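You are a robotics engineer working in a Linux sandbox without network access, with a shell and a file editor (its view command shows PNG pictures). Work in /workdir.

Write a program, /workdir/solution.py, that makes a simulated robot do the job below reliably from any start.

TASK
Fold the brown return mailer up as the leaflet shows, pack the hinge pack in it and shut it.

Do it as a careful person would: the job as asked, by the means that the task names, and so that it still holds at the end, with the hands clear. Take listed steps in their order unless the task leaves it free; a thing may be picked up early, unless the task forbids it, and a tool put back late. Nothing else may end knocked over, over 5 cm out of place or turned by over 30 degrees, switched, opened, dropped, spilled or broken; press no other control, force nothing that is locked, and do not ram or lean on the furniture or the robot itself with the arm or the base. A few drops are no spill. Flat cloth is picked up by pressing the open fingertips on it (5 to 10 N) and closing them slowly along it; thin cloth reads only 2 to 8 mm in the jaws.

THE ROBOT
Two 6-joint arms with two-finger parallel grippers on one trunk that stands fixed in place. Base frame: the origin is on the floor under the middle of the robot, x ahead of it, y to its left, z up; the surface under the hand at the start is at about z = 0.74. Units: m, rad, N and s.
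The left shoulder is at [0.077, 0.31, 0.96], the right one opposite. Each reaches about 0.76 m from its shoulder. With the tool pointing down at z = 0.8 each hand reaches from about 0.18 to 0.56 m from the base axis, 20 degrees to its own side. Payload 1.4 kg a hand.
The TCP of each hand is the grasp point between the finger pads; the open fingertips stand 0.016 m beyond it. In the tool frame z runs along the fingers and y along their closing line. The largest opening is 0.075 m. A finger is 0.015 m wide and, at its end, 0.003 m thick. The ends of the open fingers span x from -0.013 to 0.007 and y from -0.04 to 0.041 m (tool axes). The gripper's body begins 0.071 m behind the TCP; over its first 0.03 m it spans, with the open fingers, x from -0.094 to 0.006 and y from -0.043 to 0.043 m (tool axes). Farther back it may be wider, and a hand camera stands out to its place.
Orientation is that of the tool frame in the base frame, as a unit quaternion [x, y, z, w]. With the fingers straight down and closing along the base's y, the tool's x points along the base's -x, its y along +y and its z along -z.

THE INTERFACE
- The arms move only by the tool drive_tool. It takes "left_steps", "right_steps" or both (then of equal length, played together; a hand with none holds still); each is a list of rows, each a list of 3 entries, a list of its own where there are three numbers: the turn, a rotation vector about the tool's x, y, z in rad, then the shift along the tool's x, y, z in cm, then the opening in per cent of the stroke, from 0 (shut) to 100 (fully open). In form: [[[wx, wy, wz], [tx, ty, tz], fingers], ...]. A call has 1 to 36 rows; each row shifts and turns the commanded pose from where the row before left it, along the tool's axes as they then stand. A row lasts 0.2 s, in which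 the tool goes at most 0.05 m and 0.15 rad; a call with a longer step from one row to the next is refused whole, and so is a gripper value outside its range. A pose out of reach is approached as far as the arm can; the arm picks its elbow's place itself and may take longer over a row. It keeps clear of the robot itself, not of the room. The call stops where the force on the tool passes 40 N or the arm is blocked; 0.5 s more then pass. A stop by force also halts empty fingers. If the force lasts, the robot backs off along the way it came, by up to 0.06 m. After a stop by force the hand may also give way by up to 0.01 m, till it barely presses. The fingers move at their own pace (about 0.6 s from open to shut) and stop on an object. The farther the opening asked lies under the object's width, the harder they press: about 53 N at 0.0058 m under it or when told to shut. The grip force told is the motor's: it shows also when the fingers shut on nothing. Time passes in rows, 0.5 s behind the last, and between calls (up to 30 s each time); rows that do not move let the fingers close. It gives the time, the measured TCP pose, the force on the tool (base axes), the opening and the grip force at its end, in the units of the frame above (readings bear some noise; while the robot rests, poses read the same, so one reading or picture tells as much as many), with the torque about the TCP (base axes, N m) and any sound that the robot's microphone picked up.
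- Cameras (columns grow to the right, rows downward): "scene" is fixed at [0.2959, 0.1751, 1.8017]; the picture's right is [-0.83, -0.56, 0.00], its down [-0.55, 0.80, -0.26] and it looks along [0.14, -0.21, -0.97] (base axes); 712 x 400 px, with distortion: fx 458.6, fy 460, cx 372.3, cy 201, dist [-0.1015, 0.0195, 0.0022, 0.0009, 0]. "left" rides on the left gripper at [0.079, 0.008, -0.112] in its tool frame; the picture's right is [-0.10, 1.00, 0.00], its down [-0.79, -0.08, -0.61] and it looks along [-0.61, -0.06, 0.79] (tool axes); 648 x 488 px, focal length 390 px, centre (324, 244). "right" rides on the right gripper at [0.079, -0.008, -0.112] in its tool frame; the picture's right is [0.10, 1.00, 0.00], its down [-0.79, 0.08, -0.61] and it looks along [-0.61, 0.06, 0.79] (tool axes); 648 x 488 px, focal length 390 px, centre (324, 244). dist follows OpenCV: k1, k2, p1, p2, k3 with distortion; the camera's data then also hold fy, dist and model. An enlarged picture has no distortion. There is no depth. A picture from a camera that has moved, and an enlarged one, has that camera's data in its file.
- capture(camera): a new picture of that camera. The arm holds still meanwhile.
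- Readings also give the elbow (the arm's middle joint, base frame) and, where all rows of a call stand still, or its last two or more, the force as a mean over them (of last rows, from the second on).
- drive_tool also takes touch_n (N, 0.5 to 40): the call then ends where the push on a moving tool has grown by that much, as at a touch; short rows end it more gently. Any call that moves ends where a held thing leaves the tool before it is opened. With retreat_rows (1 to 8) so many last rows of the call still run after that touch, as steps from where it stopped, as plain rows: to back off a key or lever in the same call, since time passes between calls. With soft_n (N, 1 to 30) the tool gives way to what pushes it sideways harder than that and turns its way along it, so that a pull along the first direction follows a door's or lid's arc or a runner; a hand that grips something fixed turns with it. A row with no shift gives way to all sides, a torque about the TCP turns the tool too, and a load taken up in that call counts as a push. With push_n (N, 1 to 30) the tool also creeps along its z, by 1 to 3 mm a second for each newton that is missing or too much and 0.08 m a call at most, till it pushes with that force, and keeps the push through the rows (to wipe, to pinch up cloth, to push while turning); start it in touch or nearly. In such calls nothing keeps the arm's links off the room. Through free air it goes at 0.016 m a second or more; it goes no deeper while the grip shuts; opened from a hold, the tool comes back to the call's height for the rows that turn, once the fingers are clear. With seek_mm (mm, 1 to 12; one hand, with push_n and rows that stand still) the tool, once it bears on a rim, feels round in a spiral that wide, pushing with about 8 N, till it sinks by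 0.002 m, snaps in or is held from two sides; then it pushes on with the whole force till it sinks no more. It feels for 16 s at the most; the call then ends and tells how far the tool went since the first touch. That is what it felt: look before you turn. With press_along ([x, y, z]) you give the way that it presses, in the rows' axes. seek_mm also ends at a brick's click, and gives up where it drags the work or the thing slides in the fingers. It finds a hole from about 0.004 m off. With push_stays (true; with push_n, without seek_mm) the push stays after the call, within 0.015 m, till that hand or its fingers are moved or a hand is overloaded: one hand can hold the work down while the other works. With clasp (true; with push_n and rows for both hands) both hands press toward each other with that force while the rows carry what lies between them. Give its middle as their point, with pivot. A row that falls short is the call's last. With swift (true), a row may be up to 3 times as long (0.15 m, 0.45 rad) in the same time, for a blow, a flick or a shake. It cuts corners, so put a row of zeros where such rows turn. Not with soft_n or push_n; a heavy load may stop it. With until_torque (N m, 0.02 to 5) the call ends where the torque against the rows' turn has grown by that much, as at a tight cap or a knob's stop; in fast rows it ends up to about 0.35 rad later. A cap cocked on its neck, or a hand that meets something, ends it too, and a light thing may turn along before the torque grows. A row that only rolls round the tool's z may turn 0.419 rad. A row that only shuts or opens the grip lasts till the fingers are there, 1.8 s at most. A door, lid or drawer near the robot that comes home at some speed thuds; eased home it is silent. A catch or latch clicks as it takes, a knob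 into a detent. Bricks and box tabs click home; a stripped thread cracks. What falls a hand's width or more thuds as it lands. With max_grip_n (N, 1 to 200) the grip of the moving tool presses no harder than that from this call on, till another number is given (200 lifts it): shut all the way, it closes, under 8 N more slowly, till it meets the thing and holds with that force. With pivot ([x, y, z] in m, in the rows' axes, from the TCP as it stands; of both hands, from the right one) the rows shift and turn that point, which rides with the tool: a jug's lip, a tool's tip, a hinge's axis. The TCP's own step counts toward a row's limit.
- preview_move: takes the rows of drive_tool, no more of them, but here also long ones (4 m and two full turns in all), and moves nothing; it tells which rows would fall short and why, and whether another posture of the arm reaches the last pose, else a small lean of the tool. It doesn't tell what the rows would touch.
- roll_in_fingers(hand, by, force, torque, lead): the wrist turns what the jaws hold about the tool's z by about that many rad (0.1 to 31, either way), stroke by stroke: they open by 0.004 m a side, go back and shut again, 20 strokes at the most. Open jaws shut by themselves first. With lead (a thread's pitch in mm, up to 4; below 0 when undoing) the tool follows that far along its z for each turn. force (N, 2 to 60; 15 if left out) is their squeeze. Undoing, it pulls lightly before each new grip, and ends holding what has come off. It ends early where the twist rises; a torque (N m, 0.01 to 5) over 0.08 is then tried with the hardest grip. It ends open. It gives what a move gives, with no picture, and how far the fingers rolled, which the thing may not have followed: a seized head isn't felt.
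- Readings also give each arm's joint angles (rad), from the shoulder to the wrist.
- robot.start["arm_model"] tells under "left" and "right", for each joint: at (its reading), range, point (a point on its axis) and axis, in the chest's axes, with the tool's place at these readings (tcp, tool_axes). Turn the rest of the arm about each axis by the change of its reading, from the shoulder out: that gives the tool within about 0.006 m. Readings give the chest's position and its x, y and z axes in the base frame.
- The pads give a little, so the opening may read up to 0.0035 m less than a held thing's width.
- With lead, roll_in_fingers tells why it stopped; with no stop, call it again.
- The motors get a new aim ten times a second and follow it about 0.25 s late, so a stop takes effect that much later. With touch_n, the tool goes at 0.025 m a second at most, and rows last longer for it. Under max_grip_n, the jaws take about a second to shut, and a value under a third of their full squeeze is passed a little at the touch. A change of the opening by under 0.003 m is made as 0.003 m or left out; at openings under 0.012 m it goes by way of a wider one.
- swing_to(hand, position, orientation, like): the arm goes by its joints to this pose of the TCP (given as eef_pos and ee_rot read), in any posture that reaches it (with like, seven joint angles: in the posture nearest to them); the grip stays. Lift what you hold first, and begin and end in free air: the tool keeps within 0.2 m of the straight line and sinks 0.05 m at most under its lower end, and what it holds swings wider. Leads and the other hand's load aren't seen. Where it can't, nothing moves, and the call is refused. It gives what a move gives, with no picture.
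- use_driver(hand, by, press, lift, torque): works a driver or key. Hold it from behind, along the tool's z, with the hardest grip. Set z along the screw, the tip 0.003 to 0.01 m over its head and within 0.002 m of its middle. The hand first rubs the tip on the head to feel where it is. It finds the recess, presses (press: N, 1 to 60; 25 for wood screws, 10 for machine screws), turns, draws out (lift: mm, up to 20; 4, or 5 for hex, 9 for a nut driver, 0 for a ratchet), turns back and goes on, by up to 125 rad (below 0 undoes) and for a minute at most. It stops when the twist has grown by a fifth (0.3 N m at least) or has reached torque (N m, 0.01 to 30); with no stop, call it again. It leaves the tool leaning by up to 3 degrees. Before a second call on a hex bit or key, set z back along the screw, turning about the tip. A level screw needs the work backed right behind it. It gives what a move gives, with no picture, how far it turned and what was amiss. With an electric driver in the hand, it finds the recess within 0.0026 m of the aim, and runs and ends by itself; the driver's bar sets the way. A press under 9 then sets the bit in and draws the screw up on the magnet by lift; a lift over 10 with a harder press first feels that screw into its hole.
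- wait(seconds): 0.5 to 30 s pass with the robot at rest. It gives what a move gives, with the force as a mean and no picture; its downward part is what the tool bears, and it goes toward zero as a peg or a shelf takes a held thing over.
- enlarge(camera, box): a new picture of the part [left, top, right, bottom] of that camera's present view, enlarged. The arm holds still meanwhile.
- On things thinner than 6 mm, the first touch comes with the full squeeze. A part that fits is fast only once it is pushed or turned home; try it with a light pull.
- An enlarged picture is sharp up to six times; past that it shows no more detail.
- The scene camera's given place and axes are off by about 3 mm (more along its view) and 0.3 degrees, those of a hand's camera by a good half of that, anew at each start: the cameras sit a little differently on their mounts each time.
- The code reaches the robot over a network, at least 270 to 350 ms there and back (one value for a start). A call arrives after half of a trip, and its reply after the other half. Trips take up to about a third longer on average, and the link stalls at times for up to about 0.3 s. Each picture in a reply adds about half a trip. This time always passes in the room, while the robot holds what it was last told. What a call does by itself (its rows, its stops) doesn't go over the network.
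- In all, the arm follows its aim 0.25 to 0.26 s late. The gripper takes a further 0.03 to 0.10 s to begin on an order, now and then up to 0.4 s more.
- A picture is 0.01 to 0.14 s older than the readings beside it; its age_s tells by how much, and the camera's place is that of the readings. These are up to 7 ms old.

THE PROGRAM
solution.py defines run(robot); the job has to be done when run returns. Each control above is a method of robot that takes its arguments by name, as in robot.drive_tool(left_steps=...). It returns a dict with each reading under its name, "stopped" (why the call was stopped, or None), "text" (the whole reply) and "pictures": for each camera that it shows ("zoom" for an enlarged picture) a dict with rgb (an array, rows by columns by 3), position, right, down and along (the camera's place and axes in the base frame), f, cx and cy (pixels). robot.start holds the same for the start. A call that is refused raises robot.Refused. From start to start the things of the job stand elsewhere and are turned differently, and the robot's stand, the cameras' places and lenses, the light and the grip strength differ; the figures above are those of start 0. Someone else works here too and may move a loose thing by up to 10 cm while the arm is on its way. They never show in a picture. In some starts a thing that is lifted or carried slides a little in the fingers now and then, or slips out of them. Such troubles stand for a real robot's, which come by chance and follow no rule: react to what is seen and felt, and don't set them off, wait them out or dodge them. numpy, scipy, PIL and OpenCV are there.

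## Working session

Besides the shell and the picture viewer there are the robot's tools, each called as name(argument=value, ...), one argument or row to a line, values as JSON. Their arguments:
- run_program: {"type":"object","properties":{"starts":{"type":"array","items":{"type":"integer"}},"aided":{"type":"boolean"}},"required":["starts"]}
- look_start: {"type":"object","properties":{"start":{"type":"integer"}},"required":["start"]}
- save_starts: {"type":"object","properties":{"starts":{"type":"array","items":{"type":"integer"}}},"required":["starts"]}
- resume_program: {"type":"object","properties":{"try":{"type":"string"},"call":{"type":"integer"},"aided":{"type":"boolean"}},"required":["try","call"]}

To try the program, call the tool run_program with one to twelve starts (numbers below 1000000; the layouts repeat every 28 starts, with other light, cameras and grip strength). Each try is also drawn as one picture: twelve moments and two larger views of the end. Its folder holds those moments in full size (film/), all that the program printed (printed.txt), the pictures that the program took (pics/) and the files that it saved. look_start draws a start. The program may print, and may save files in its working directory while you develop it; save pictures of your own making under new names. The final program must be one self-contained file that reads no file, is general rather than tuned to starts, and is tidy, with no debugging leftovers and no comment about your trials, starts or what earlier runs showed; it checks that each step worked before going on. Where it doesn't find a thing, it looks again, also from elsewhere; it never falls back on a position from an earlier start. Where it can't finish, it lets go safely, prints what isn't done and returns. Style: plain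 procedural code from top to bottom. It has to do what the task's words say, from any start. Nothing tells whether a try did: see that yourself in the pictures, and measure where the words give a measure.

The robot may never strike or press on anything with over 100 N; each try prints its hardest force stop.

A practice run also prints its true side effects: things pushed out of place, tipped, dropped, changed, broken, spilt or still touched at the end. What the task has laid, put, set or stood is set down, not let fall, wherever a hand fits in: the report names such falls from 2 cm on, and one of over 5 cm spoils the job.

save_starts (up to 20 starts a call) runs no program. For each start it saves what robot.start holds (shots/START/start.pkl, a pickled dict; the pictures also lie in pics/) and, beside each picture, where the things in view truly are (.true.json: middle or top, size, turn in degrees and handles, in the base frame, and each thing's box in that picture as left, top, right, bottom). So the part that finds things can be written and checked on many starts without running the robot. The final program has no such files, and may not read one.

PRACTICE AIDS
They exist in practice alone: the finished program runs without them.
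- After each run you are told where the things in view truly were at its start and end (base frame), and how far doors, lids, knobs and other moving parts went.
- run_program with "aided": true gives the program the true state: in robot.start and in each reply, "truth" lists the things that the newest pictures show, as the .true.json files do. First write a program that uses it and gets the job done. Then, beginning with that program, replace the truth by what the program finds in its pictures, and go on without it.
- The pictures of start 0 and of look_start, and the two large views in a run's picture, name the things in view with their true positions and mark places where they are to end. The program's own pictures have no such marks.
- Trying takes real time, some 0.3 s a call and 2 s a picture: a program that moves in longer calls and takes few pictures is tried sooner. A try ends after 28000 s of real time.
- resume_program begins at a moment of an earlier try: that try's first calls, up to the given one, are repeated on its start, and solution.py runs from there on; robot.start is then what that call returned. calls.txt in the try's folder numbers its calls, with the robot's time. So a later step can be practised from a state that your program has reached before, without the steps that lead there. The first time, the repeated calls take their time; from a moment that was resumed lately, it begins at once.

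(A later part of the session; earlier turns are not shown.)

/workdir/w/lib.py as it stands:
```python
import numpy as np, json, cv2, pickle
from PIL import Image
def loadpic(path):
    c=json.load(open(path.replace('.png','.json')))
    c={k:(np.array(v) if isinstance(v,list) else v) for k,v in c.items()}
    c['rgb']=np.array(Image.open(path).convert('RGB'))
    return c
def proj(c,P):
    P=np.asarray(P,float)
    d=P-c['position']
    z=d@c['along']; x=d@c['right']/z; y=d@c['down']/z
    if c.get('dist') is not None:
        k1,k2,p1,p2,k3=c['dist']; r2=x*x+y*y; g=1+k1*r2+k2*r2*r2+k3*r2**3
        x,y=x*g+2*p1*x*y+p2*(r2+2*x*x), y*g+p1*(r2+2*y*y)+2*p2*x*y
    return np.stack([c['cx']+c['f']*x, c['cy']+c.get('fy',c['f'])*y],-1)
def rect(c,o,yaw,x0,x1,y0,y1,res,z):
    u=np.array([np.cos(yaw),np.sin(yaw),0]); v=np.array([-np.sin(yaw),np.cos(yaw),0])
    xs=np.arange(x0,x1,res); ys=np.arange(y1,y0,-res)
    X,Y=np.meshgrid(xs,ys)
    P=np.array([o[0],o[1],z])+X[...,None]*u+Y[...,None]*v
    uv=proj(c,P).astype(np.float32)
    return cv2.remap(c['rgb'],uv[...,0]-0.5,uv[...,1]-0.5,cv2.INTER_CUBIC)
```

```bash
cd /workdir; cat w/folds.py; cat w/dv.py
```

```text
from core import *
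import core
from dv import note, cap, zoom, truebox, log, I
CREASE = 0.5 / 0.182


def crease_moment(length, angle, rest=0.0):
    """What a crease of that length resists with at an angle that it is being bent to."""
    return CREASE * length * np.radians(max(0, angle - max(rest, 0.55 * (angle - 8))))


GRIP_X = 72


def wall_grip(box, x, base, wall, depth=30):
    """Place of the fingertips and tool axes that hold the front wall, with the base raised about the back crease."""
    ex, ey, _ = box.axes.T
    out = lambda angle: -ey * cos(angle) + UP * sin(angle)
    P = spot(box, x, 54, 1.4) + 0.108 * out(base) + (53 - depth) / 1000 * out(base + wall)
    return P, finned(-out(base + wall), -ex)


def raise_edge(bot, box):
    """The right hand stands on the base and rolls the front wall's edge off the table; the left slips under it."""
    ex, ey, _ = box.axes.T
    span, push = 0.069, -24 * UP
    upright = finned(-UP, -ex)
    rolled = lambda degrees: turn(-ex, degrees) @ upright
    inner = lambda g: fingertip(upright, ey, g)
    outer = fingertip(upright, -ey, span)
    roll = lambda: np.degrees(np.arcsin(-np.sign(upright[:, 1] @ ey) * where(bot, "right")[1][2, 1]))
    catch = wall_grip(box, GRIP_X, 0, 28)[1]
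    low = lambda g: fingertip(catch, -UP, g)
    left = lambda y, z: goal(bot, "left", spot(box, GRIP_X, y, z), catch, 0.045, point=low(0.045))
    right = lambda y, z: goal(bot, "right", spot(box, -45, y, z), rolled(-11), span, point=outer)

    drive(bot, {"right": swung(bot, "right", right(-120, 50)) + [right(-120, 12)],
                "left": swung(bot, "left", left(-165, 70)) + [left(-150, 14)]}, max_grip_n=200)
    move(bot, "right", [right(-120, -4)] * 2, step=0.006)
    height = (where(bot, "right", outer)[0][2] - TABLE) * 1000
    move(bot, "right", [right(-91, height - 3)] * 2, step=0.006)
    edge, level = where(bot, "right", outer)[0], -2
    for _ in range(3):
        R = rolled(level)
        move(bot, "right", [goal(bot, "right", edge + R @ (TIP - outer), R, span, push)] * 3, step=0.008, swing=0.06)
        asked, level = level, roll()
        if abs(asked - level) < 1.5:
            break
    R, bearing = rolled(level), inner(span * 0.4)
    stand = where(bot, "right", inner(span))[0] + R @ (bearing - inner(span))
    move(bot, "right", [goal(bot, "right", stand, R, 0.04, push, point=bearing)] * 7, max_grip_n=14)
    bite = gap(bot, "right")
    stand = where(bot, "right", inner(bite))[0]
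    edge = where(bot, "right", fingertip(upright, -ey, bite))[0]
    box.origin = box.origin + ey * ((edge - spot(box, 0, -107)) @ ey)
    for more in (0, 5, 10):
        move(bot, "right", [goal(bot, "right", stand, rolled(level + more), 0.04, push, point=inner(bite))] * 2, swing=0.02)
        log(f"   {roll():.1f} g{gap(bot, 'right') * 1000:.1f} F{bot.robot.T['front wall']['now']}")
        if gap(bot, "right") < max(0.05, bite - 0.006):
            raise Trouble("the front wall's edge slipped")
    move(bot, "left", [left(-125, 6)], step=0.01)
    rise = 5.5 - (where(bot, "left", low(0.045))[0][2] - TABLE) * 1000 + 6
    move(bot, "left", [left(-93, rise)], step=0.01)
    note(bot, f"under {rise:.1f}", "left", "right")
    move(bot, "right", [goal(bot, "right", stand, rolled(level + 10), STROKE, push * 0.6, point=inner(STROKE))] * 2, max_grip_n=200)

    def beneath(angle, depth, opening, load=0.0):
        P, R = wall_grip(box, GRIP_X, 0, angle, depth)
        R = wall_grip(box, GRIP_X, 0, max(28, angle - 5))[1]
        normal = ey * sin(angle) + UP * cos(angle)
        return goal(bot, "left", P - normal * CARD / 2, R, opening, normal * load, point=low(opening))

    move(bot, "left", [beneath(a, 14, 0.045, a / 9) for a in (18, 26, 35, 45, 52, 52, 52, 52)], step=0.008)
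    note(bot, "up", "left", "right")
    move(bot, "left", [beneath(a, d, 0.045) for a, d in ((38, 14), (22, 14), (18, 30), (24, 32))], step=0.008)
    note(bot, "in", "left", "right")
    move(bot, "left", [beneath(28, 31, g) for g in (0.04, 0.03, 0.02, 0.01, 0, 0, 0, 0)])
    move(bot, "right", [slack(bot, "right"), slack(bot, "right", 0.08 * UP, 0)])
    park(bot, "right")
    note(bot, "pinched", "left")
    if gap(bot, "left") < 0.0015:
        raise Trouble("the front wall isn't in the jaws")


def press(bot, hand, P, R, force):
    """Sets the shut fingers down on P and leans on it."""
    move(bot, hand, swung(bot, hand, goal(bot, hand, P - 0.05 * R[:, 2] + 0.02 * UP, R, 0)) + [goal(bot, hand, P + 0.012 * UP, R)])
    settle(bot, hand, P + 0.012 * UP, R)
    move(bot, hand, [goal(bot, hand, P, R, force=-UP * force / 4), goal(bot, hand, P, R, force=-UP * force)], step=0.012)


def withdraw(bot, hand, back=0.05, up=0.02):
    R = read_pose(bot, hand)[1]
    move(bot, hand, [slack(bot, hand), slack(bot, hand, up * UP - back * R[:, 2])], step=0.025)


def crease_back(bot, box):
    """The right hand pins the back wall and the left swings the base up about its crease."""
    ex, ey, _ = box.axes.T
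    press(bot, "right", spot(box, 20, 76, 3), finned(leaning(45, ey), -ex), 18)
    note(bot, "pinned", "left", "right")

    def raised(angle, load=True):
        P, R = wall_grip(box, GRIP_X, angle, 28 - 28 * angle / 95)
        along, normal = ey * cos(angle) - UP * sin(angle), ey * sin(angle) + UP * cos(angle)
        force = normal * crease_moment(0.182, angle) / 0.13 + along * 4 * sin(angle) ** 2
        return goal(bot, "left", P, R, force=force * load)

    for top in (30, 60, 96):
        move(bot, "left", [raised(a) for a in np.arange(top - 30, top + 1, 6)])
        note(bot, f"base {top}", "left", "right")
    wait(bot, 10)
    move(bot, "left", [raised(a, False) for a in (80, 68, 56)])
    note(bot, "eased", "left", "right")
    withdraw(bot, "right", 0.06, 0.06)
    park(bot, "right")
    move(bot, "left", [raised(a, False) for a in range(48, -1, -8)])
    note(bot, "lowered", "left")


def carry(bot, box, hand, origin, yaw, lift=0.008):
    """Takes the held box to another place on the table."""
    p, R = bot.aim[hand]
    swing = (yaw - azimuth(box.axes[:, 0]) + 180) % 360 - 180
    path = []
    for part, height in [(0, lift)] + [(t, lift) for t in np.linspace(0, 1, 6)[1:]] + [(1, 0)]:
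        Q = turn(UP, swing * part)
        path.append((box.origin + (origin - box.origin) * part + Q @ (p - box.origin) + UP * height, Q @ R, None))
    move(bot, hand, path, step=0.025, swing=0.1)
    box.origin, box.axes = origin, turn(UP, yaw)


def sweep(bot, hand, poses, forces):
    """Pushes the fingertips through (place, axes, opening) poses, making up for what the soft arm gives way."""
    extra = np.zeros(3)
    for (P, R, opening), force in zip(poses, forces):
        move(bot, hand, [goal(bot, hand, P, R, opening, force + extra)], step=0.012, swing=0.1)
        J = jacobian(hand, joints(bot, hand), TIP)[:3]
        miss = P - where(bot, hand)[0]
        extra = extra + 0.9 * np.linalg.solve(J / STIFFNESS @ J.T + 0.001 * np.eye(3), miss)
        extra *= min(1, 12 / np.linalg.norm(extra))
        note(bot, f"miss {I(bot.robot.box.axes.T @ miss * 1000)}", hand)


def overbend_back(bot, box):
    ex, ey, _ = box.axes.T
    P, R = wall_grip(box, GRIP_X, 0, 42)
    hinge = spot(box, GRIP_X, -54, 1.4)
    move(bot, "left", [goal(bot, "left", hinge, R, force=-8 * UP + 3 * ey, moment=-0.2 * ex, point=TIP + R.T @ (hinge - P))], step=0.01)
    note(bot, "held", "left")

    away = heading(-90)

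    def pose(angle):
        way = -ey * sin(angle) + UP * cos(angle)
        P = spot(box, 0, 54, 1.4) + 0.038 * (ey * cos(angle) + UP * sin(angle)) - 0.004 * way
        lean = np.interp(angle, (45, 90, 150), (66, 52, 22))
        return P, finned(leaning(lean, away), -ex), way

    P, R, _ = pose(45)
    move(bot, "right", swung(bot, "right", goal(bot, "right", P + 0.16 * away + 0.02 * UP, R, 0))
         + [goal(bot, "right", P + d * away, R) for d in (0.12, 0.02)])
    note(bot, "behind", "right")
    angles = (52, 68, 84, 100, 115, 130, 142, 148, 148)
    sweep(bot, "right", [(*pose(a)[:2], None) for a in angles], [pose(a)[2] * crease_moment(0.182, a, 45) / 0.07 for a in angles])
    wait(bot, 10)
    note(bot, "held", "left", "right")
    move(bot, "right", [goal(bot, "right", *pose(a)[:2]) for a in (130, 110, 90, 75)], step=0.015)
    withdraw(bot, "right", 0.06, 0)
    park(bot, "right")
    note(bot, "free", "left")


def bend_front(bot, box, hand, P, R, angle, rest, down):
    """The aim that holds the pinched front wall at an angle and the box on the table; P, R: the grip with the wall upright."""
    ex, ey, _ = box.axes.T
    hinge = spot(box, 0, -54, 1.4)
    hinge = hinge + ex * ((P - hinge) @ ex)
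    moment = -ex * crease_moment(0.182, angle, rest)
    return goal(bot, hand, hinge, turn(-ex, angle - 90) @ R, None, -UP * down, moment, TIP + R.T @ (hinge - P))


def crease_front(bot, box):
    P, R = wall_grip(box, GRIP_X, 0, 90, 22)
    move(bot, "left", [bend_front(bot, box, "left", P, R, a, 22, 8) for a in range(45, 116, 10)], step=0.01, swing=0.1)
    note(bot, "front", "left")
    wait(bot, 10)
    move(bot, "left", [bend_front(bot, box, "left", P, R, a, 90, 0) for a in (100, 85, 70, 64)], step=0.01, swing=0.1)
    note(bot, "eased", "left")


def let_go(bot, hand):
    move(bot, hand, [slack(bot, hand), slack(bot, hand, opening=0.03), slack(bot, hand), slack(bot, hand)])
    withdraw(bot, hand, 0.06, 0)
    park(bot, hand)


def outward(box, hand):
    """The way from the box's middle to its end that faces this hand."""
    return -SIDE[hand] * box.axes[:, 0]


def upright_grip(box, hand):
    out = outward(box, hand)
    return spot(box, 0, -54, 24) + 0.052 * out, finned(leaning(20, out), -out)


def take_front(bot, box, hand, angle):
    """Pinches the front wall, which stands at that angle, from above."""
    P, R = upright_grip(box, hand)
    hinge, Q = spot(box, 0, -54, 1.4), turn(-box.axes[:, 0], angle - 90)
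    P, R = hinge + Q @ (P - hinge), Q @ R
    over = P - 0.05 * R[:, 2]
    move(bot, hand, swung(bot, hand, goal(bot, hand, over + 0.05 * UP, R, 0.04)) + [goal(bot, hand, over, R), goal(bot, hand, P, R)], step=0.025)
    settle(bot, hand, P, R)
    move(bot, hand, [shifted(bot, hand, 0 * UP, 0)] * 3)
    note(bot, "taken", hand)
    if gap(bot, hand) < 0.0015:
        raise Trouble("the front wall isn't in the jaws")


def hold_down(bot, box, hand, rest):
    P, R = upright_grip(box, hand)
    move(bot, hand, [bend_front(bot, box, hand, P, R, a, rest, down) for a, down in ((rest, 5), (88, 12))], step=0.01, swing=0.1)
    note(bot, "held down", hand)


EAR_LEAN = {1: ((0, 45, 90, 155), (32, 33, 30, 20), (0, -15, -32, -43)), -1: ((0, 45, 90, 155), (20, 28, 28, 32), (-40, -35, -22, -6))}


def ear_pose(box, hand, end, angle, radius=38, height=20):
    """Fingertips' place and tool axes against the outer face of the back (1) or front (-1) ear, and the way of the push."""
    out, ey = outward(box, hand), box.axes[:, 1]
    along, way = out * cos(angle) - end * ey * sin(angle), -out * sin(angle) - end * ey * cos(angle)
    P = spot(box, 0, 54 * end, height) + 0.09 * out + radius / 1000 * along - 0.006 * way
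    at, outwards, backwards = EAR_LEAN[end]
    lean = np.interp(angle, at, outwards) * out + np.interp(angle, at, backwards) * ey
    return P, finned(leaning(np.linalg.norm(lean), lean), ey), way


def fold_ear(bot, box, hand, end):
    out = outward(box, hand)
    P, R, way = ear_pose(box, hand, end, -25)
    move(bot, hand, swung(bot, hand, goal(bot, hand, P + 0.05 * out + 0.06 * UP, R, 0))
         + [goal(bot, hand, P + 0.04 * out, R), goal(bot, hand, P, R)], step=0.025)
    settle(bot, hand, P, R)
    note(bot, "by the ear", hand)
    angles = (0, 25, 50, 75, 100, 120, 140, 155, 155)
    poses = [ear_pose(box, hand, end, a) for a in angles]
    sweep(bot, hand, [(P, R, None) for P, R, _ in poses], [p[2] * crease_moment(0.048, a) / 0.045 for p, a in zip(poses, angles)])
    wait(bot, 6)
    move(bot, hand, [goal(bot, hand, *ear_pose(box, hand, end, a)[:2]) for a in (135, 110, 85, 65)], step=0.015)
    move(bot, hand, [shifted(bot, hand, 0.03 * out + 0.06 * UP)])
    note(bot, "ear done", hand)


def side_pose(box, hand, outer, curl, dip=None):
    """Tool pose with one fingertip on the inner wall and the other, unless a dip is given, on the outer wall."""
    out, ey = outward(box, hand), box.axes[:, 1]
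    e = lambda angle: out * cos(angle) + UP * sin(angle)
    hinge = spot(box, 0, -8, 1.4) + 0.0933 * out
    first = hinge + 0.053 * e(outer) + 0.007 * e(outer + curl / 2) + 0.028 * e(outer + curl) - 0.002 * e(outer + curl + 90)
    second = hinge + 0.027 * e(outer) - 0.002 * e(outer + 90)
    if dip is not None:
        second = first - e(90 + dip) * np.interp(outer + curl, (30, 110), (0, 0.04)) - 1e-6 * e(90 + dip)
    closing = unit(first - second)
    along = np.cross(closing, np.cross(out, UP))
    along *= np.sign(along @ (-UP - out))
    R = tool(along + ey * np.interp(outer + curl, (0, 150), (0.2, 0.55)), closing)
    if R[:, 0] @ ey > 0:
        R = R @ turn(UP, 180)
    return (first + second) / 2, R, np.linalg.norm(first - second)


SIDE_PATH = ((12, 10, 28), (20, 24, 28), (28, 42, 28), (36, 62, 28), (44, 84, 28), (56, 104), (68, 110), (80, 112), (89, 115),
             (90, 135), (90, 152), (90, 168), (90, 180))


def fold_side(bot, box, hand):
    holder, out = OTHER[hand], outward(box, hand)
    held = bot.aim[holder]
    P, R = upright_grip(box, holder)
    lifted = bend_front(bot, box, holder, P, R, 64, 90, 0)
    P, R, _ = side_pose(box, hand, 0, 0, 28)
    P = P + 0.014 * UP
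    drive(bot, {holder: [bend_front(bot, box, holder, *upright_grip(box, holder), 70, 90, 3), (lifted[0] + 0.035 * UP, lifted[1], None)],
                hand: swung(bot, hand, goal(bot, hand, P + 0.05 * out + 0.05 * UP, R, 0)) + [goal(bot, hand, P + 0.05 * out, R)]})
    settle(bot, hand, P + 0.05 * out, R)
    note(bot, "lifted", holder, hand); cap(bot, hand)
    move(bot, hand, [goal(bot, hand, P, R), goal(bot, hand, *side_pose(box, hand, 12, 10, 28))], step=0.012)
    move(bot, holder, [lifted, (*held, None)], step=0.012)
    note(bot, "under", holder, hand)
    poses = [side_pose(box, hand, *p) for p in SIDE_PATH]
    sweep(bot, hand, poses, [np.zeros(3)] * len(poses))
    cap(bot, hand)
    move(bot, hand, [shifted(bot, hand, 0 * UP, 0)] * 4)
    note(bot, "squeezed", hand); cap(bot, holder)
    move(bot, hand, [slack(bot, hand, opening=0.03)] * 4)
    note(bot, "opened", hand)
import pickle, core
from core import *
from lib import proj
LOG=open('log.txt','w')
def log(*a): print(*a,file=LOG,flush=True)
def I(v): return '('+' '.join('%.0f'%x for x in v)+')'
OFF={'left':np.radians([0.3,-0.7,2.2,-2.4,0.5,-0.7]),'right':np.radians([0.7,-0.7,1.6,-2.4,1.1,1.0])}
SHORT={'front wall':'F','back wall':'B','lid':'Lid','tuck flap':'Flap'}
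class Spy:
    """counts calls, keeps truth and state for resuming"""
    def __init__(s,robot): s.r=robot; s.start=robot.start; s.n=0; s.T={}; s.now={}; s.hist={}; s.take(robot.start); s.bot=None; s.box=None; s.verbose=False; s.scene=robot.start.get('pictures',{}).get('scene')
    def take(s,r):
        t=r.get('truth')
        if t:
            if isinstance(t,dict): t=t.get('things',t)
            s.now={x['name'].replace('brown return mailer','').strip():x for x in t}; s.T.update(s.now)
    def __getattr__(s,name):
        def f(**kw):
            r=getattr(s.r,name)(**kw); s.n+=1; s.take(r)
            if 'clock' in r:
                s.hist[round(r['clock'],1)]=(s.n,dict(s.bot.aim),dict(s.bot.opening),dict(s.bot.offset),pickle.dumps(s.box)); pickle.dump(s.hist,open('hist.pkl','wb'))
                extra=[l[-130:] for l in r['text'].split('\n') if not l.startswith(('clock','left_','right_','chest','right joints','left joints','truth','stops so far'))]
                if name=='drive_tool' and extra: log(f'  [{s.n}] !!',' / '.join(extra))
            return r
        return f
def angles(bot):
    S=bot.robot; ab=lambda n:SHORT.get(n) or ''.join(w[0] for w in n.split()).upper()
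    o=' '.join(f"{ab(n)}={x['now']:.0f}" for n,x in sorted(S.now.items()) if 'now' in x and abs(x['now'])>2.9)
    if '' in S.now: m=S.now['']; o+=' |%.0f %.0f %.0f y%.0f t%.0f'%(*(np.array(m['centre'])*1000),m['yaw'],m['tilt'])
    return o
def exerted(bot,h,point=TIP):
    q=joints(bot,h); return np.linalg.solve(jacobian(h,q,point).T,STIFFNESS*(inverse(h,*bot.aim[h])[0]-q))
def note(bot,tag,*hands):
    box=bot.robot.box; o=f'[{bot.robot.n}] {tag}'
    for h in hands: o+=f" {h[0]}{I(box.axes.T@(where(bot,h)[0]-box.origin)*1000)} f{I(box.axes.T@exerted(bot,h)[:3])} g{gap(bot,h)*1000:.0f}"
    log(o,angles(bot))
def truebox(bot,box=None):
    m=bot.robot.T['']; box=box or SimpleNamespace(); box.origin=vec(*m['centre'][:2],TABLE); box.axes=turn(UP,m['yaw']); bot.robot.box=box; return box
def cap(bot,cam):
    r=bot.robot.capture(camera=cam)
    if cam=='scene': bot.robot.scene=r['pictures'][cam]
    return r['pictures'][cam]
def zoom(bot,P=None,half=0.15):
    S=bot.robot
    if S.scene is None: cap(bot,'scene')
    if P is None: P=spot(S.box,0,20,40)
    c=S.scene; u=proj(c,P); k=half*c['f']/np.linalg.norm(P-c['position'])
    return S.enlarge(camera='scene',box=[max(0,int(u[0]-k*1.3)),max(0,int(u[1]-k)),min(712,int(u[0]+k*1.3)),min(400,int(u[1]+k))])['pictures']['zoom']
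def start(robot,run=None):
    S=Spy(robot); bot=begin(S); S.bot=bot; bot.offset=dict(OFF)
    if run:
        H=pickle.load(open(f'/workdir/runs/{run}/hist.pkl','rb')); t=min(H,key=lambda t:abs(t-robot.start['clock']))
        S.n,bot.aim,bot.opening,bot.offset,bx=H[t]; S.box=pickle.loads(bx); S.hist={k:v for k,v in H.items() if k<=t}; log('resumed',S.n,t,robot.start['clock'])
        cap(bot,'scene')
    return bot
core.note=note
def push_to(bot,box,x,y,yaw0):
    import pushing as PU, steps
    for k in range(8):
        truebox(bot,box); o=box.origin[:2]; yaw=np.radians(azimuth(box.axes[:,0])); goals=[(vec(x,y),np.radians(yaw0))]
        if PU.miss(o,yaw,goals)<0.012: break
        h,path,n,o1,y1=PU.plan(o,yaw,goals,0.2,vec(*bot.robot.T['hinge pack']['centre'][:2]))
        R,depth=steps.stroke_pose(h,path)
        P=lambda p,z:goal(bot,h,vec(p[0],p[1],TABLE+z),R,0); d=unit(path[-1]-path[-2])*0.004
        move(bot,h,swung(bot,h,P(path[0],0.05))+[P(path[0],0.01)])
        move(bot,h,[P(p,-depth) for p in path[:-1]]+[P(path[-1]+d,-depth)]*2+[P(path[-1]-d,0.01),P(path[-1]-d,0.06)],step=0.015); park(bot,h); note(bot,'pushed')
    truebox(bot,box)
```

```bash
cd /workdir; cat w/model.py w/clear.py w/t.py; cat solution.py; cat w/L
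```

```text
import numpy as np
from kin import rot
# name: parent, hinge point, hinge axis, outline (mm, flat blank)
def build():
    P={'base':(None,None,None,[(-93,-54),(93,-54),(93,54),(-93,54)]),
     'front':('base',(0,-54),(-1,0),[(-90.5,-54),(-90.5,-107),(-11,-107),(-8,-99),(0,-96),(8,-99),(11,-107),(90.5,-107),(90.5,-54)]),
     'back':('base',(0,54),(1,0),[(-90.5,54),(90.5,54),(90.5,107),(-90.5,107)]),
     'lid':('back',(0,107.1),(1,0),[(-83,107),(83,107),(83,212),(-83,212)]),
     'flap':('lid',(0,211.5),(1,0),[(-78,212),(78,212),(78,239),(72,254),(56,260.6),(-56,260.6),(-72,254),(-78,239)])}
    for s,n in ((1,'R'),(-1,'L')):
        m=lambda pts:[(s*x,y) for x,y in pts][::s]
        ear=[(90.5,57),(138,57),(140.5,60),(140.5,88),(116,103),(90.5,105)]
        P['fear'+n]=('front',(90*s,0),(0,-s),m([(x,-y) for x,y in ear][::-1]))
        P['bear'+n]=('back',(90*s,0),(0,-s),m(ear))
        P['outer'+n]=('base',(93.3*s,0),(0,-s),m([(93.3,-55.8),(146.3,-55.8),(146.3,55.8),(93.3,55.8)]))
        P['top'+n]=('outer'+n,(146.3*s,0),(0,-s),m([(146.3,-51.5),(153.3,-51.3),(153.3,51.3),(146.3,51.5)]))
        P['inner'+n]=('top'+n,(153.3*s,0),(0,-s),m([(153.3,-51.3),(205.2,-48.6),(205.2,48.6),(153.3,51.3)]))
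        P['wing'+n]=('lid',(82*s,0),(0,-s),m([(83,110.5),(96,114),(108,124),(119,139),(127,153.5),(127,191),(83,206)]))
    return P
PANELS=build(); MID=0.0014
def frames(ang):
    F={}
    for n,(par,c,ax,_) in PANELS.items():
        if par is None: F[n]=(np.eye(3),np.zeros(3)); continue
        Q=rot(np.array([*ax,0.])*np.radians(ang.get(n,0))); c=np.array([c[0]/1000,c[1]/1000,MID]); R,t=F[par]
        F[n]=(R@Q,R@(c-Q@c)+t)
    return F
def polys(o,Rb,ang,z=MID):
    F=frames(ang)
    return {n:o+(np.array([(x/1000,y/1000,z) for x,y in PANELS[n][3]])@F[n][0].T+F[n][1])@Rb.T for n in PANELS}
from core import *
import model, cv2
def cloud(g):
    C={}
    for s,n in ((1,'f+'),(-1,'f-')):
        C[n]=np.array([(x,s*(g*500+y),16-h) for h in np.arange(0,88,4) for x in np.linspace(-min(94,5+0.87*h),5,int(3+h/6)) for y in (0,min(3+0.3*h,22))])/1000
    C['body']=np.array([(x,y,z) for x in np.linspace(-94,6,11) for y in np.linspace(-43,43,9) for z in (-71,-86,-101)])/1000
    C['wrist']=np.array([(-44+36*cos(a),36*sin(a),z) for a in range(0,360,30) for z in range(-105,-205,-15)])/1000
    C['cam']=np.array([(79+x,y,-112+z) for x in (-60,-40,-18,0,18) for y in (-15,15) for z in (-15,15)])/1000
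    return C
def clearance(box,ang,P,R,g=0,skip=(),show=3):
    F=model.frames(ang); out=[]
    for part,pts in cloud(g).items():
        W=P+(pts-TIP)@R.T; L=(W-box.origin)@box.axes
        out.append((L[:,2].min(),part,'table')); out.append((W[:,0].min()-0.168,part,'plate'))
        for n,(Q,t) in F.items():
            l=((L-t)@Q)*1000; poly=np.array(model.PANELS[n][3],np.float32)
            if n in skip and part[0]=='f': l=l[(pts[:,2]<0.007)]
            dz=np.abs(l[:,2]-1.4)-1.4; near=dz<25
            if not near.any(): continue
            d=[np.hypot(max(0,-cv2.pointPolygonTest(poly,(float(x),float(y)),True)),max(z,0)) for (x,y),z in zip(l[near,:2],dz[near])]
            out.append((min(d)/1000,part,n))
    out.sort(); return ' '.join(f'{p}-{n}:{d*1000:.0f}' for d,p,n in out[:show])
from folds import *; from clear import *
box=SimpleNamespace(origin=vec(0.385,0,TABLE),axes=turn(UP,-90)); h='right'
Ph,Rh=upright_grip(box,'left'); Wh=Ph-Rh@TIP+Rh@WRIST; print('holder',round(margin('left',Ph,Rh),2))
def rep(tag,ang,P,R,g,skip): print(tag,'m%.2f w%.0f g%.0f dip%.0f'%(margin(h,P,R),1000*np.linalg.norm(P-R@TIP+R@WRIST-Wh),g*1000,np.degrees(np.arcsin(-R[2,2]))),clearance(box,ang,P,R,g,skip))
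for end,n in ((1,'bearR'),(-1,'fearR')):
    for a in (-25,0,45,90,125,155):
        P,R,_=ear_pose(box,h,end,a); rep(f'{n} {a}',{'front':88,'back':87,'bearR':88,n:max(a,-10)},P,R,0,(n,))
for p in SIDE_PATH[::2]:
    P,R,g=side_pose(box,h,*p); rep(str(p),{'front':88,'back':87,'bearR':88,'fearR':88,'outerR':p[0],'topR':p[1]/2,'innerR':p[1]/2},P,R,g,('innerR','outerR'))
import sys; sys.path.insert(0,'/workdir/w')
from folds import *; import dv
def run(robot):
  bot=dv.start(robot,'043_start24')
  try:
    box=truebox(bot); overbend_back(bot,box); zoom(bot)
  except Trouble as e: log('TROUBLE',e); note(bot,'end','left','right'); zoom(bot)
#!/bin/bash
cat $(ls -d /workdir/runs/* | tail -1)/log.txt | cut -c1-${1:-230}
```

View /workdir/start0/pics/000_scene.png

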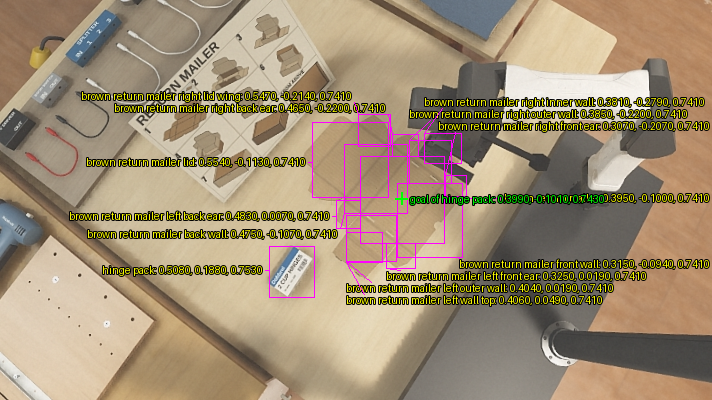

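```bash
cd /workdir; ls runs | tail -5; ls runs/044_start24 runs/044_start24/pics runs/044_start24/film; w/L; cat w/calfit.py w/lib.py w/pushing.py w/steps.py
```

```text
040_start24
041_start24
042_start24
043_start24
044_start24
runs/044_start24:
calls.txt
film
film.png
hist.pkl
log.txt
pics
printed.txt
solution.py

runs/044_start24/film:
00_46s.png
01_54s.png
02_66s.png
03_72s.png
04_82s.png
05_91s.png
06_104s.png
07_115s.png
08_124s.png
09_132s.png
10_153s.png
11_160s.png

runs/044_start24/pics:
069_scene.json
069_scene.png
088_zoom.json
088_zoom.png
resumed 46 124.1 124.1
[48] held l(71 -71 17) f(2 4 -7) g2 B=45 F=39 |384 -26 742 y167 t0
  [49] !! the right forearm leant on something, up to 11 N
[49] behind r(-3 107 24) f(-3 1 -0) g0 B=45 F=39 |384 -26 742 y167 t0
[50] 52 lag -1.4 x-0.2 r(-1 82 33) f(0 -2 1) g0 B=59 F=39 |384 -26 741 y167 t0
[51] 68 lag -5.4 x-1.0 r(0 69 43) f(-6 -2 -0) g0 B=76 F=41 |384 -26 744 y167 t2
[52] 84 lag -12.0 x-3.2 r(1 51 52) f(-9 -3 -1) g0 B=101 F=39 |384 -26 742 y167 t0
[53] 100 lag -9.8 x-5.1 r(1 40 49) f(-3 -4 0) g0 B=114 F=39 |384 -26 741 y167 t0
[54] 115 lag -8.9 x-6.0 r(0 29 43) f(1 -2 -0) g0 B=127 F=39 |384 -26 741 y167 t0
[55] 130 lag -5.2 x-6.0 r(-0 23 37) f(-2 -5 -3) g0 B=136 F=39 |384 -26 741 y167 t0
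[56] 140 lag 0.0 x-6.0 r(-0 21 35) f(-3 -6 -7) g0 B=139 F=39 LBE=-5 RBE=-5 |384 -26 741 y167 t0
[57] 150 lag 4.6 x-5.0 r(-1 19 31) f(-6 -10 -11) g0 B=142 F=39 LBE=-11 RBE=-11 |384 -26 741 y167 t0
[58] 150 lag 3.0 x-4.3 r(-0 18 30) f(-1 -6 -11) g0 B=144 F=39 LBE=-16 RBE=-16 |384 -26 741 y167 t0
[59] held l(71 -71 17) f(2 4 -7) g2 r(-1 17 29) f(1 -4 -10) g0 B=146 F=39 LBE=-24 RBE=-24 |384 -26 741 y167 t0
[62] free l(71 -71 17) f(2 3 -7) g2 B=86 F=39 LBE=-10 RBE=-10 |384 -26 742 y167 t0
import pickle,cv2,numpy as np,sys
from lib import *; from model import *; from kin import *
from pushing import OUTLINE
from scipy.optimize import least_squares
from scipy.ndimage import map_coordinates
def samples(poly,step=0.005):
    P=[];N=[]
    for a,b in zip(poly,np.roll(poly,-1,0)):
        L=np.linalg.norm(b-a)
        if L<0.008: continue
        d=(b-a)/L; n=max(1,int((L-0.004)/step))
        for t in (np.arange(n)+0.5)/n: P.append(a+d*(0.002+t*(L-0.004))); N.append([d[1],-d[0]])
    return np.array(P),np.array(N)
SP,SN=samples(OUTLINE)
def moved(c,x,C):
    Q=rot(x[3:]); d=dict(c); d['position']=C+Q@(c['position']-C)+x[:3]
    for k in ('right','down','along'): d[k]=Q@c[k]
    return d
def chroma(rgb):
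    f=cv2.GaussianBlur(rgb.astype(np.float32),(0,0),1.0)+1; lin=f**2.2
    k=np.log(f[...,0]/f[...,2]); return k,f.sum(2)/3
def fit(c,o,Rb,C):
    k,g=chroma(c['rgb']); x=np.zeros(6)
    N=np.c_[SN,0*SN[:,0]]@Rb.T; P=o+np.c_[SP,0*SP[:,0]]@Rb.T
    P[:,2]+=np.where(((c['position']-P)*N).sum(1)>0,0.0002,0.0028)
    for rng in (30,20,12,6,4):
        d=moved(c,x,C); u=proj(d,P); t=proj(d,P+np.cross([0,0,1],N)*1e-3)-u; t/=np.linalg.norm(t,axis=1)[:,None]
        n=np.c_[t[:,1],-t[:,0]]; n*=np.sign(((proj(d,P+N*1e-3)-u)*n).sum(1))[:,None]
        s=np.arange(-rng-4,rng+4.1,0.5); U=u[:,None]+s[None,:,None]*n[:,None]
        pr=map_coordinates(k,[U[...,1]-.5,U[...,0]-.5],order=1,cval=np.nan); gg=map_coordinates(g,[U[...,1]-.5,U[...,0]-.5],order=1,cval=0)
        e=(pr[:,4:-12]+pr[:,:-16]-pr[:,12:-4]-pr[:,16:])/2; e=np.nan_to_num(e); e[(pr[:,12:-4]<0.2)|(pr[:,16:]<0.2)|(pr[:,:-16]<0.3)]=0
        e2=np.nan_to_num(pr[:,6:-10]-pr[:,10:-6]); sc=np.where(e>0.03,e+e2,0)
        j=sc.argmax(1); ok=(sc.max(1)>0.08)&((P-d['position'])@d['along']>0.02); M=u+s[8:-8][j][:,None]*n
        f=lambda x:np.r_[((proj(moved(c,x,C),P[ok])-M[ok])*n[ok]).sum(1),x[:3]/0.02,x[3:]/0.1]
        r=least_squares(f,x,loss='cauchy',f_scale=max(0.7,rng/6),x_scale=[.01]*3+[.05]*3); x=r.x
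    J=r.jac; return x,np.sqrt(np.diag(np.linalg.inv(J.T@J))),ok.sum(),np.median(np.abs(r.fun))
if __name__=='__main__':
  for st in (24,52):
    D=pickle.load(open(f'/workdir/runs/033_start{st}/cal.pkl','rb')); out=[]
    for h,c,r,cmd,T in D:
        o=np.array([*T['centre'][:2],0.74]); Rb=rot([0,0,np.radians(T['yaw'])]); p=np.array(r[h+'_eef_pos']); R=Rot.from_quat(r[h+'_ee_rot']).as_matrix()
        x,sd,n,res=fit(c,o,Rb,p); out.append((h,p,R,np.array(r[h+'_joint angles'])[[0,1,3,4,5,6]],x,sd,n,res,cmd))
        if st==24: print(h[0],np.round(x[:3]*1000).astype(int),np.round(np.degrees(x[3:]),1),'sd %.1f %.1f'%(sd[:3].max()*1000,np.degrees(sd[3:].max())),n,round(res,2))
    pickle.dump(out,open(f'cal{st}.pkl','wb'))
import numpy as np, json, cv2, pickle
from PIL import Image
def loadpic(path):
    c=json.load(open(path.replace('.png','.json')))
    c={k:(np.array(v) if isinstance(v,list) else v) for k,v in c.items()}
    c['rgb']=np.array(Image.open(path).convert('RGB'))
    return c
def proj(c,P):
    P=np.asarray(P,float)
    d=P-c['position']
    z=d@c['along']; x=d@c['right']/z; y=d@c['down']/z
    if c.get('dist') is not None:
        k1,k2,p1,p2,k3=c['dist']; r2=x*x+y*y; g=1+k1*r2+k2*r2*r2+k3*r2**3
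        x,y=x*g+2*p1*x*y+p2*(r2+2*x*x), y*g+p1*(r2+2*y*y)+2*p2*x*y
    return np.stack([c['cx']+c['f']*x, c['cy']+c.get('fy',c['f'])*y],-1)
def rect(c,o,yaw,x0,x1,y0,y1,res,z):
    u=np.array([np.cos(yaw),np.sin(yaw),0]); v=np.array([-np.sin(yaw),np.cos(yaw),0])
    xs=np.arange(x0,x1,res); ys=np.arange(y1,y0,-res)
    X,Y=np.meshgrid(xs,ys)
    P=np.array([o[0],o[1],z])+X[...,None]*u+Y[...,None]*v
    uv=proj(c,P).astype(np.float32)
    return cv2.remap(c['rgb'],uv[...,0]-0.5,uv[...,1]-0.5,cv2.INTER_CUBIC)
import numpy as np, cv2
from kin import *
HALF=[(0,-96),(8,-99),(11,-107),(91,-107),(91,-105),(116,-103),(140.5,-88),(140.5,-60),(140.5,-55.8),(147.8,-55.8),(147.8,-51.5),(205.2,-48.6),
      (205.2,48.6),(147.8,51.5),(147.8,55.8),(140.5,55.8),(140.5,88),(116,103),(91,105),(91,108),(83,110.5),(96,114),(108,124),(119,139),(127,153.5),(127,191),(83,206),(83,213.8),(78,213.8),(78,239),(72,254),(56,260.6),(0,260.6)]
OUTLINE=np.array(HALF+[(-x,y) for x,y in HALF[-2:0:-1]])/1000
CENTROID=np.array([0,0.0535]); GYRATION=0.15
def turn2(a):
    c,s=np.cos(a),np.sin(a); return np.stack([np.stack([c,-s],-1),np.stack([s,c],-1)],-2)
def strokes():
    spots=[((35,-107),(0,1)),((70,-107),(0,1)),((105,-104),(-0.08,1)),((140.5,-78),(-1,0)),((140.5,78),(-1,0)),((184,-50),(0,1)),((184,50),(0,-1)),
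           ((207,0),(-1,0)),((207,-30),(-1,0)),((207,30),(-1,0)),((127,172),(-1,0)),((108,197),(-0.32,-0.95)),((115,133),(-0.8,0.6)),((78,232),(-1,0)),((40,260.6),(0,-1)),((0,260.6),(0,-1))]
    spots+=[((-p[0],p[1]),(-n[0],n[1])) for p,n in spots if p[0]]
    out=[]
    for p,n in spots:
        p=np.array(p)/1000; n=np.array(n,float); r=p-CENTROID
        for a in (-0.3,0,0.3):
            f=turn2(a)@n; w=(r[0]*f[1]-r[1]*f[0])/GYRATION**2+1e-6
            speed=np.linalg.norm(f+w*np.array([-r[1],r[0]]))
            for length in (0.012,0.02,0.03,0.045,0.06,0.08,0.1,0.125,0.15,0.18):
                t=np.linspace(0,length/speed,5); pole=CENTROID+np.array([-f[1],f[0]])/w
                shift=pole-turn2(w*t)@pole
                out.append((w*t,shift,shift+turn2(w*t)@p,p-n*0.02,n))
    return [np.array(x) for x in zip(*out)]
TURNS,SHIFTS,PATHS,ENTRIES,NORMALS=strokes()
SHOULDER={h:np.array([0.06,0.3*s]) for h,s in SIDE.items()}
def options(o,yaw,edge,pack):
    M=turn2(yaw); path=o+np.concatenate([ENTRIES[:,None],PATHS],1)@M.T
    reach=np.array([np.linalg.norm(path-SHOULDER[h],axis=2).max(1) for h in SIDE])
    os_=o+SHIFTS@M.T; yaws=yaw+TURNS
    c=os_+turn2(yaws)@CENTROID
    ok=(reach.min(0)<0.6)&(path[:,:,0].min(1)>max(edge+0.025,0.235))&(c[:,:,0].min(1)>edge+0.10)&(c[:,:,0].max(1)<max(c[0,0,0]+0.01,edge+0.28))
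    if pack is not None:
        local=((pack-os_)[...,None,:]@turn2(yaws))[...,0,:]
        gap=np.linalg.norm(local[:,:,None]-OUTLINE,axis=3).min(2)
        ok&=(gap.min(1)>min(0.08,gap[0,0]-0.002))&(np.linalg.norm(path-pack,axis=2).min(1)>0.11)
    return ok,os_[:,-1],yaws[:,-1],path,reach.argmin(0)
def miss(o,yaw,goals):
    best=np.inf
    for go,gy in goals:
        d=(o+turn2(yaw)@CENTROID)-(go+turn2(gy)@CENTROID); a=(yaw-gy+np.pi)%(2*np.pi)-np.pi
        best=np.minimum(best,np.sqrt(d[...,0]**2+(0.5*d[...,1])**2+(0.16*a)**2))
    return best
def plan(o,yaw,goals,edge,pack):
    ok,o1,y1,path,hand=options(o,yaw,edge,pack)
    first=np.where(ok,miss(o1,y1,goals),np.inf); best=None
    order=np.argsort(first); order=order[np.isfinite(first[order])]
    for i in np.r_[order[:25],order[25::12]]:
        ok2,o2,y2,_,_=options(o1[i],y1[i],edge,None)
        score=min(first[i],np.where(ok2,miss(o2,y2,goals),np.inf).min()+0.003)+0.25*first[i]
        if best is None or score<best[0]: best=(score,i)
    if best is None: return None
    i=best[1]
    return list(SIDE)[hand[i]],path[i],turn2(yaw)@NORMALS[i],o1[i],y1[i]
if __name__=='__main__':
    import json,glob,time
    XE=dict(zip(range(28),[.205,.25,.2,.205,.3,.25,.2,.3,.205,.25,.2,.2,.3,.25,.2,.2,.3,.2,.25,.2,.25,.2,.25,.2,.2,.3,.2,.25]))
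    rng=np.random.default_rng(0)
    for s in range(28):
        t=json.load(open(glob.glob(f'/workdir/shots/{s}/**/*scene*.true.json',recursive=True)[0])); t=t if isinstance(t,list) else t['things']
        d={x['name']:x for x in t}; o=np.array(d['brown return mailer']['centre'][:2]); yaw=np.radians(d['brown return mailer']['yaw'])
        e=XE[s]; goals=[(np.array([e+0.155,-0.02]),np.pi)]; pack=np.array([0.6,d['hinge pack']['centre'][1]+0.13]); t0=time.time()
        for k in range(25):
            if miss(o,yaw,goals)<0.012: break
            h,path,n,o,yaw=plan(o,yaw,goals,e,pack); o=o+rng.normal(0,0.004,2); yaw+=rng.normal(0,0.02)
        print(s,k,np.round(o,3),round(np.degrees(yaw)),round(time.time()-t0,1),end=' | ')
from dev import *
import pushing as PU
ez=A(0,0,1)
def azim(v): return np.degrees(np.arctan2(v[1],v[0]))
def push_blank(b,goals,XE,pack):
    last=None; R=hand_R(0); b.both(*[[(A(0.30,0.36*SIDE[h],0.93),R,0)] for h in SIDE])
    for k in range(14):
        b.frame(); o=b.o[:2]; yaw=np.radians(b.yaw); m=PU.miss(o,yaw,goals)
        if m<0.012: break
        pl=PU.plan(o,yaw,goals,XE,pack)
        if pl is None: log('no stroke'); raise Abort()
        h,path,n,o1,y1=pl
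        if last and last!=h: home(b,last)
        last=h; sh=PU.SHOULDER[h]; far=np.linalg.norm(path-sh,axis=1).max(); rad=azim(path[3]-sh)
        R,depth=stroke_pose(h,path)
        P=lambda p,z:(at(A(p[0],p[1],TABLE+z),R),R,0)
        p0=b.cmd[h][0].copy(); p0[2]=max(p0[2],0.80)
        d=path[-1]-path[-2]; d*=0.004/np.linalg.norm(d)
        b.move(h,[(p0,b.cmd[h][1],0),P(path[0],0.04),P(path[0],0.01)],step=0.03)
        b.move(h,[P(path[0],-depth)]+[P(p,-depth) for p in path[1:-1]]+[P(path[-1]+d,-depth),P(path[-1]+d,-depth),P(path[-1]-d,0.01),P(path[-1]-d,0.04)],f'push->{I(o1*1000)} {np.degrees(y1):.0f} d{depth*1000:.0f}',step=0.015)
    if last: home(b,last)
def home(b,h):
    s=SIDE[h]; p0=b.cmd[h][0].copy(); p0[2]=max(p0[2],0.85); R=hand_R(0)
    b.move(h,[(p0,b.cmd[h][1],None),(A(0.30,0.36*s,0.93),R,None)])

def about(pose,C,axis,deg):
    Q=rot(axis*np.radians(deg)); return (C+Q@(pose[0]-C),Q@pose[1],None)
def aim(h,P,z,y,fin=None):
    """tool along z, closing along +-y; the roll that the arm likes best"""
    Rs=[np.stack([np.cross(k*y,z),k*y,z],1) for k in (1,-1)]
    if fin is not None: return max(Rs,key=lambda R:-R[:,0]@fin)
    return max(Rs,key=lambda R:ik(h,at(P,R),R)[1])
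def catch_poses(h,E,u,L,deep=27,g=0.06,dip=30):
    a=np.radians(dip); z=u*np.cos(a)-ez*np.sin(a); n=u*np.sin(a)+ez*np.cos(a)
    R=aim(h,E,z,n); low=lambda g:(0,-np.sign(R[:,1]@n)*g/2,TIP); G=g/0.00075
    P=lambda du,dz:(at(E+u*du/1000+ez*dz/1000,R,low(g)),R,G)
    T=E+u*L/1000-z*(L-deep)/1000+ez*0.002
    shut=[(at(T,R,low(k)),R,k/0.00075) for k in (0.05,0.04,0.03,0.02,0.01)]+[(at(T,R,low(0.003)),R,0)]*4
    return [P(-25,60),P(-15,25)],[P(-13,4)],[P(deep+3,6)],shut
def carry(b,h,o,yaw,lift=0.0,n=4):
    p,R=b.cmd[h]; d=(yaw-b.yaw+180)%360-180; out=[]
    for t in np.linspace(0,1,n+1)[1:]:
        Q=rot(ez*np.radians(d*t)); out.append((b.o+(o-b.o)*t+Q@(p-b.o)+ez*lift*t,Q@R,None))
    b.o,b.yaw,b.Rb=o,yaw,rot(ez*np.radians(yaw))
    return out
def shifted(b,h,d,g=None): return (b.cmd[h][0]+d,b.cmd[h][1],g)
def lever_catch(b):
    b.frame(); ex,ey,_=b.Rb.T
    Rp=hand_R(-60,35,0); R0=hand_R(-60,20,0); P=b.B(-40,-93,3)
    b.move('left',[(at(A(P[0]+0.09,P[1],0.81),R0),R0,0),(at(P+A(0.02,0,0.025),Rp),Rp,0),(at(P+ez*0.004,Rp),Rp,0)],'over',step=0.03)
    h='right'; near,down,slide,shut=catch_poses(h,b.B(127,172,0),-ex,45)
    b.move(h,near); b.move(h,down,'down',step=0.015); b.cap(h)
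    b.move('left',[(at(P-ez*0.018,Rp),Rp,0)],'lever',step=0.004); b.cap(h); b.cap('scene')
    if b.T['']['tilt']<5: raise Abort()
    b.move(h,slide,'in',step=0.015); b.cap(h)
    b.move('left',[(at(P+ez*0.004,Rp),Rp,0)],'unlever',step=0.004)
    b.move('left',[(at(P+A(0.02,0,0.025),Rp),Rp,0),(at(A(P[0]+0.09,P[1],0.81),R0),R0,0)]); home(b,'left')
    b.move(h,shut,'pinch'); b.cap(h)
def wrench_cmd(h,P,R,F,M,off,g=None):
    p=at(P,R,off); q=ik(h,p,R)[0]
    p1,R1,_=fk(h,q+jac(h,q).T@np.r_[F,np.cross(P-p,F)+M]/K)
    return (p1,R1,g)
def pinch_up(b,h,x,N=16,sq=9,top=9,G=0.068,verbose=True):
    b.frame(); ex,ey,_=b.Rb.T
    R0=aim(h,b.B(x,-80,0),-ez,ey); s=np.sign(R0[:,1]@ey)
    Rt=lambda d: rot(-ex*np.radians(d))@R0
    inn=lambda g:(0,s*g/2,TIP); out=lambda g:(0,-s*g/2,TIP); g=G/0.00075
    tilt=lambda:np.degrees(np.arcsin(-s*b.meas(h)[1][2,1]))
    R=Rt(-11); E=b.B(x,-122,0)
    b.move(h,[(at(E+ez*0.05,R,out(G)),R,g),(at(E+ez*0.012,R,out(G)),R,g)])
    b.move(h,[(at(E-ez*0.004,R,out(G)),R,g)]*2,step=0.006); z=tipw(b,h,out(G))[2]-TABLE
    E=b.B(x,-84,0)+ez*(z-0.003)
    b.move(h,[(at(E,R,out(G)),R,g)]*2,'shove' if verbose else '',step=0.006); E=tipw(b,h,out(G))
    lev=-2
    for i in range(3):
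        R=Rt(lev); mid=E+R@(np.array((0,0,TIP))-out(G))
        b.move(h,[push(h,mid,R,-ez*N,g=g)]*3,step=0.008,turn=0.06); t=tilt()
        if abs(t-lev)<1.5: break
        lev=t
    if verbose: log('  level',round(t,1),tip(b,h,inn(G)),tip(b,h,out(G)),b.angles())
    lev=t; PA=tipw(b,h,inn(G)); R=Rt(lev); o=(0,s*G*0.2,TIP)
    b.move(h,[push(h,PA+R@(np.array(o)-inn(G)),R,-ez*N,o,60)]*7,max_grip_n=sq); k=b.r[h+'_finger_gap']; PA=tipw(b,h,inn(k))
    if verbose: log(f'  shut tilt {tilt()-lev:.1f} gap {k*1000:.1f} F {b.r[h+"_grip_force"]}',tip(b,h,inn(k)),tip(b,h,out(k)),b.T['front wall']['now'])
    for d in np.arange(0,top+0.1,3):
        k=b.r[h+'_finger_gap']
        b.move(h,[push(h,PA,Rt(lev+d),-ez*N,inn(k),60)]*2,turn=0.02,max_grip_n=sq); k=b.r[h+'_finger_gap']
        if verbose: log(f'  d{d:.0f} tilt {tilt()-lev:.1f} gap {k*1000:.1f} F {b.r[h+"_grip_force"]}',tip(b,h,inn(k)),tip(b,h,out(k)),b.T['front wall']['now'])
        if k<0.05: break
def unpinch(b,h):
    p,R=b.meas(h); b.move(h,[(p,R,100)]*2+[(p+ez*0.05,R,100)],max_grip_n=200)

HAND=A(*[(x,y,z) for x in (-0.094,0.006) for y in (-0.043,0.043) for z in (-0.071,-0.101)],(0.1,0,-0.112))
def stroke_pose(h,path):
    sh=PU.SHOULDER[h]; rad=azim(path[3]-sh); d=np.r_[path[-1]-path[1],0]; d/=np.linalg.norm(d); best=None
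    for lean in (0,10,20,30):
        for fin in range(-90,91,30):
            R=hand_R(rad+fin,lean,rad+180); score=-0.015*lean-0.001*abs(fin); den=9
            for p in (path[0],path[-1]):
                P=A(p[0],p[1],TABLE); q,m=ik(h,at(P+ez*0.04,R),R); J=jac(h,q); Jt=J[:3]+np.cross(J[3:].T,R[:,2]*TIP).T
                C=Jt/K@Jt.T*1000; den=min(den,C[2,2]-1.1*C[2]@d)
                score-=20*max(0,0.15-m)+200*max(0,0.18-(at(P,R)+HAND@R.T)[:,0].min())
            score+=min(den,1.5)
            if best is None or score>best[0]: best=(score,R,den)
    return best[1],np.clip(best[2]*0.003,0.004,0.008)
```

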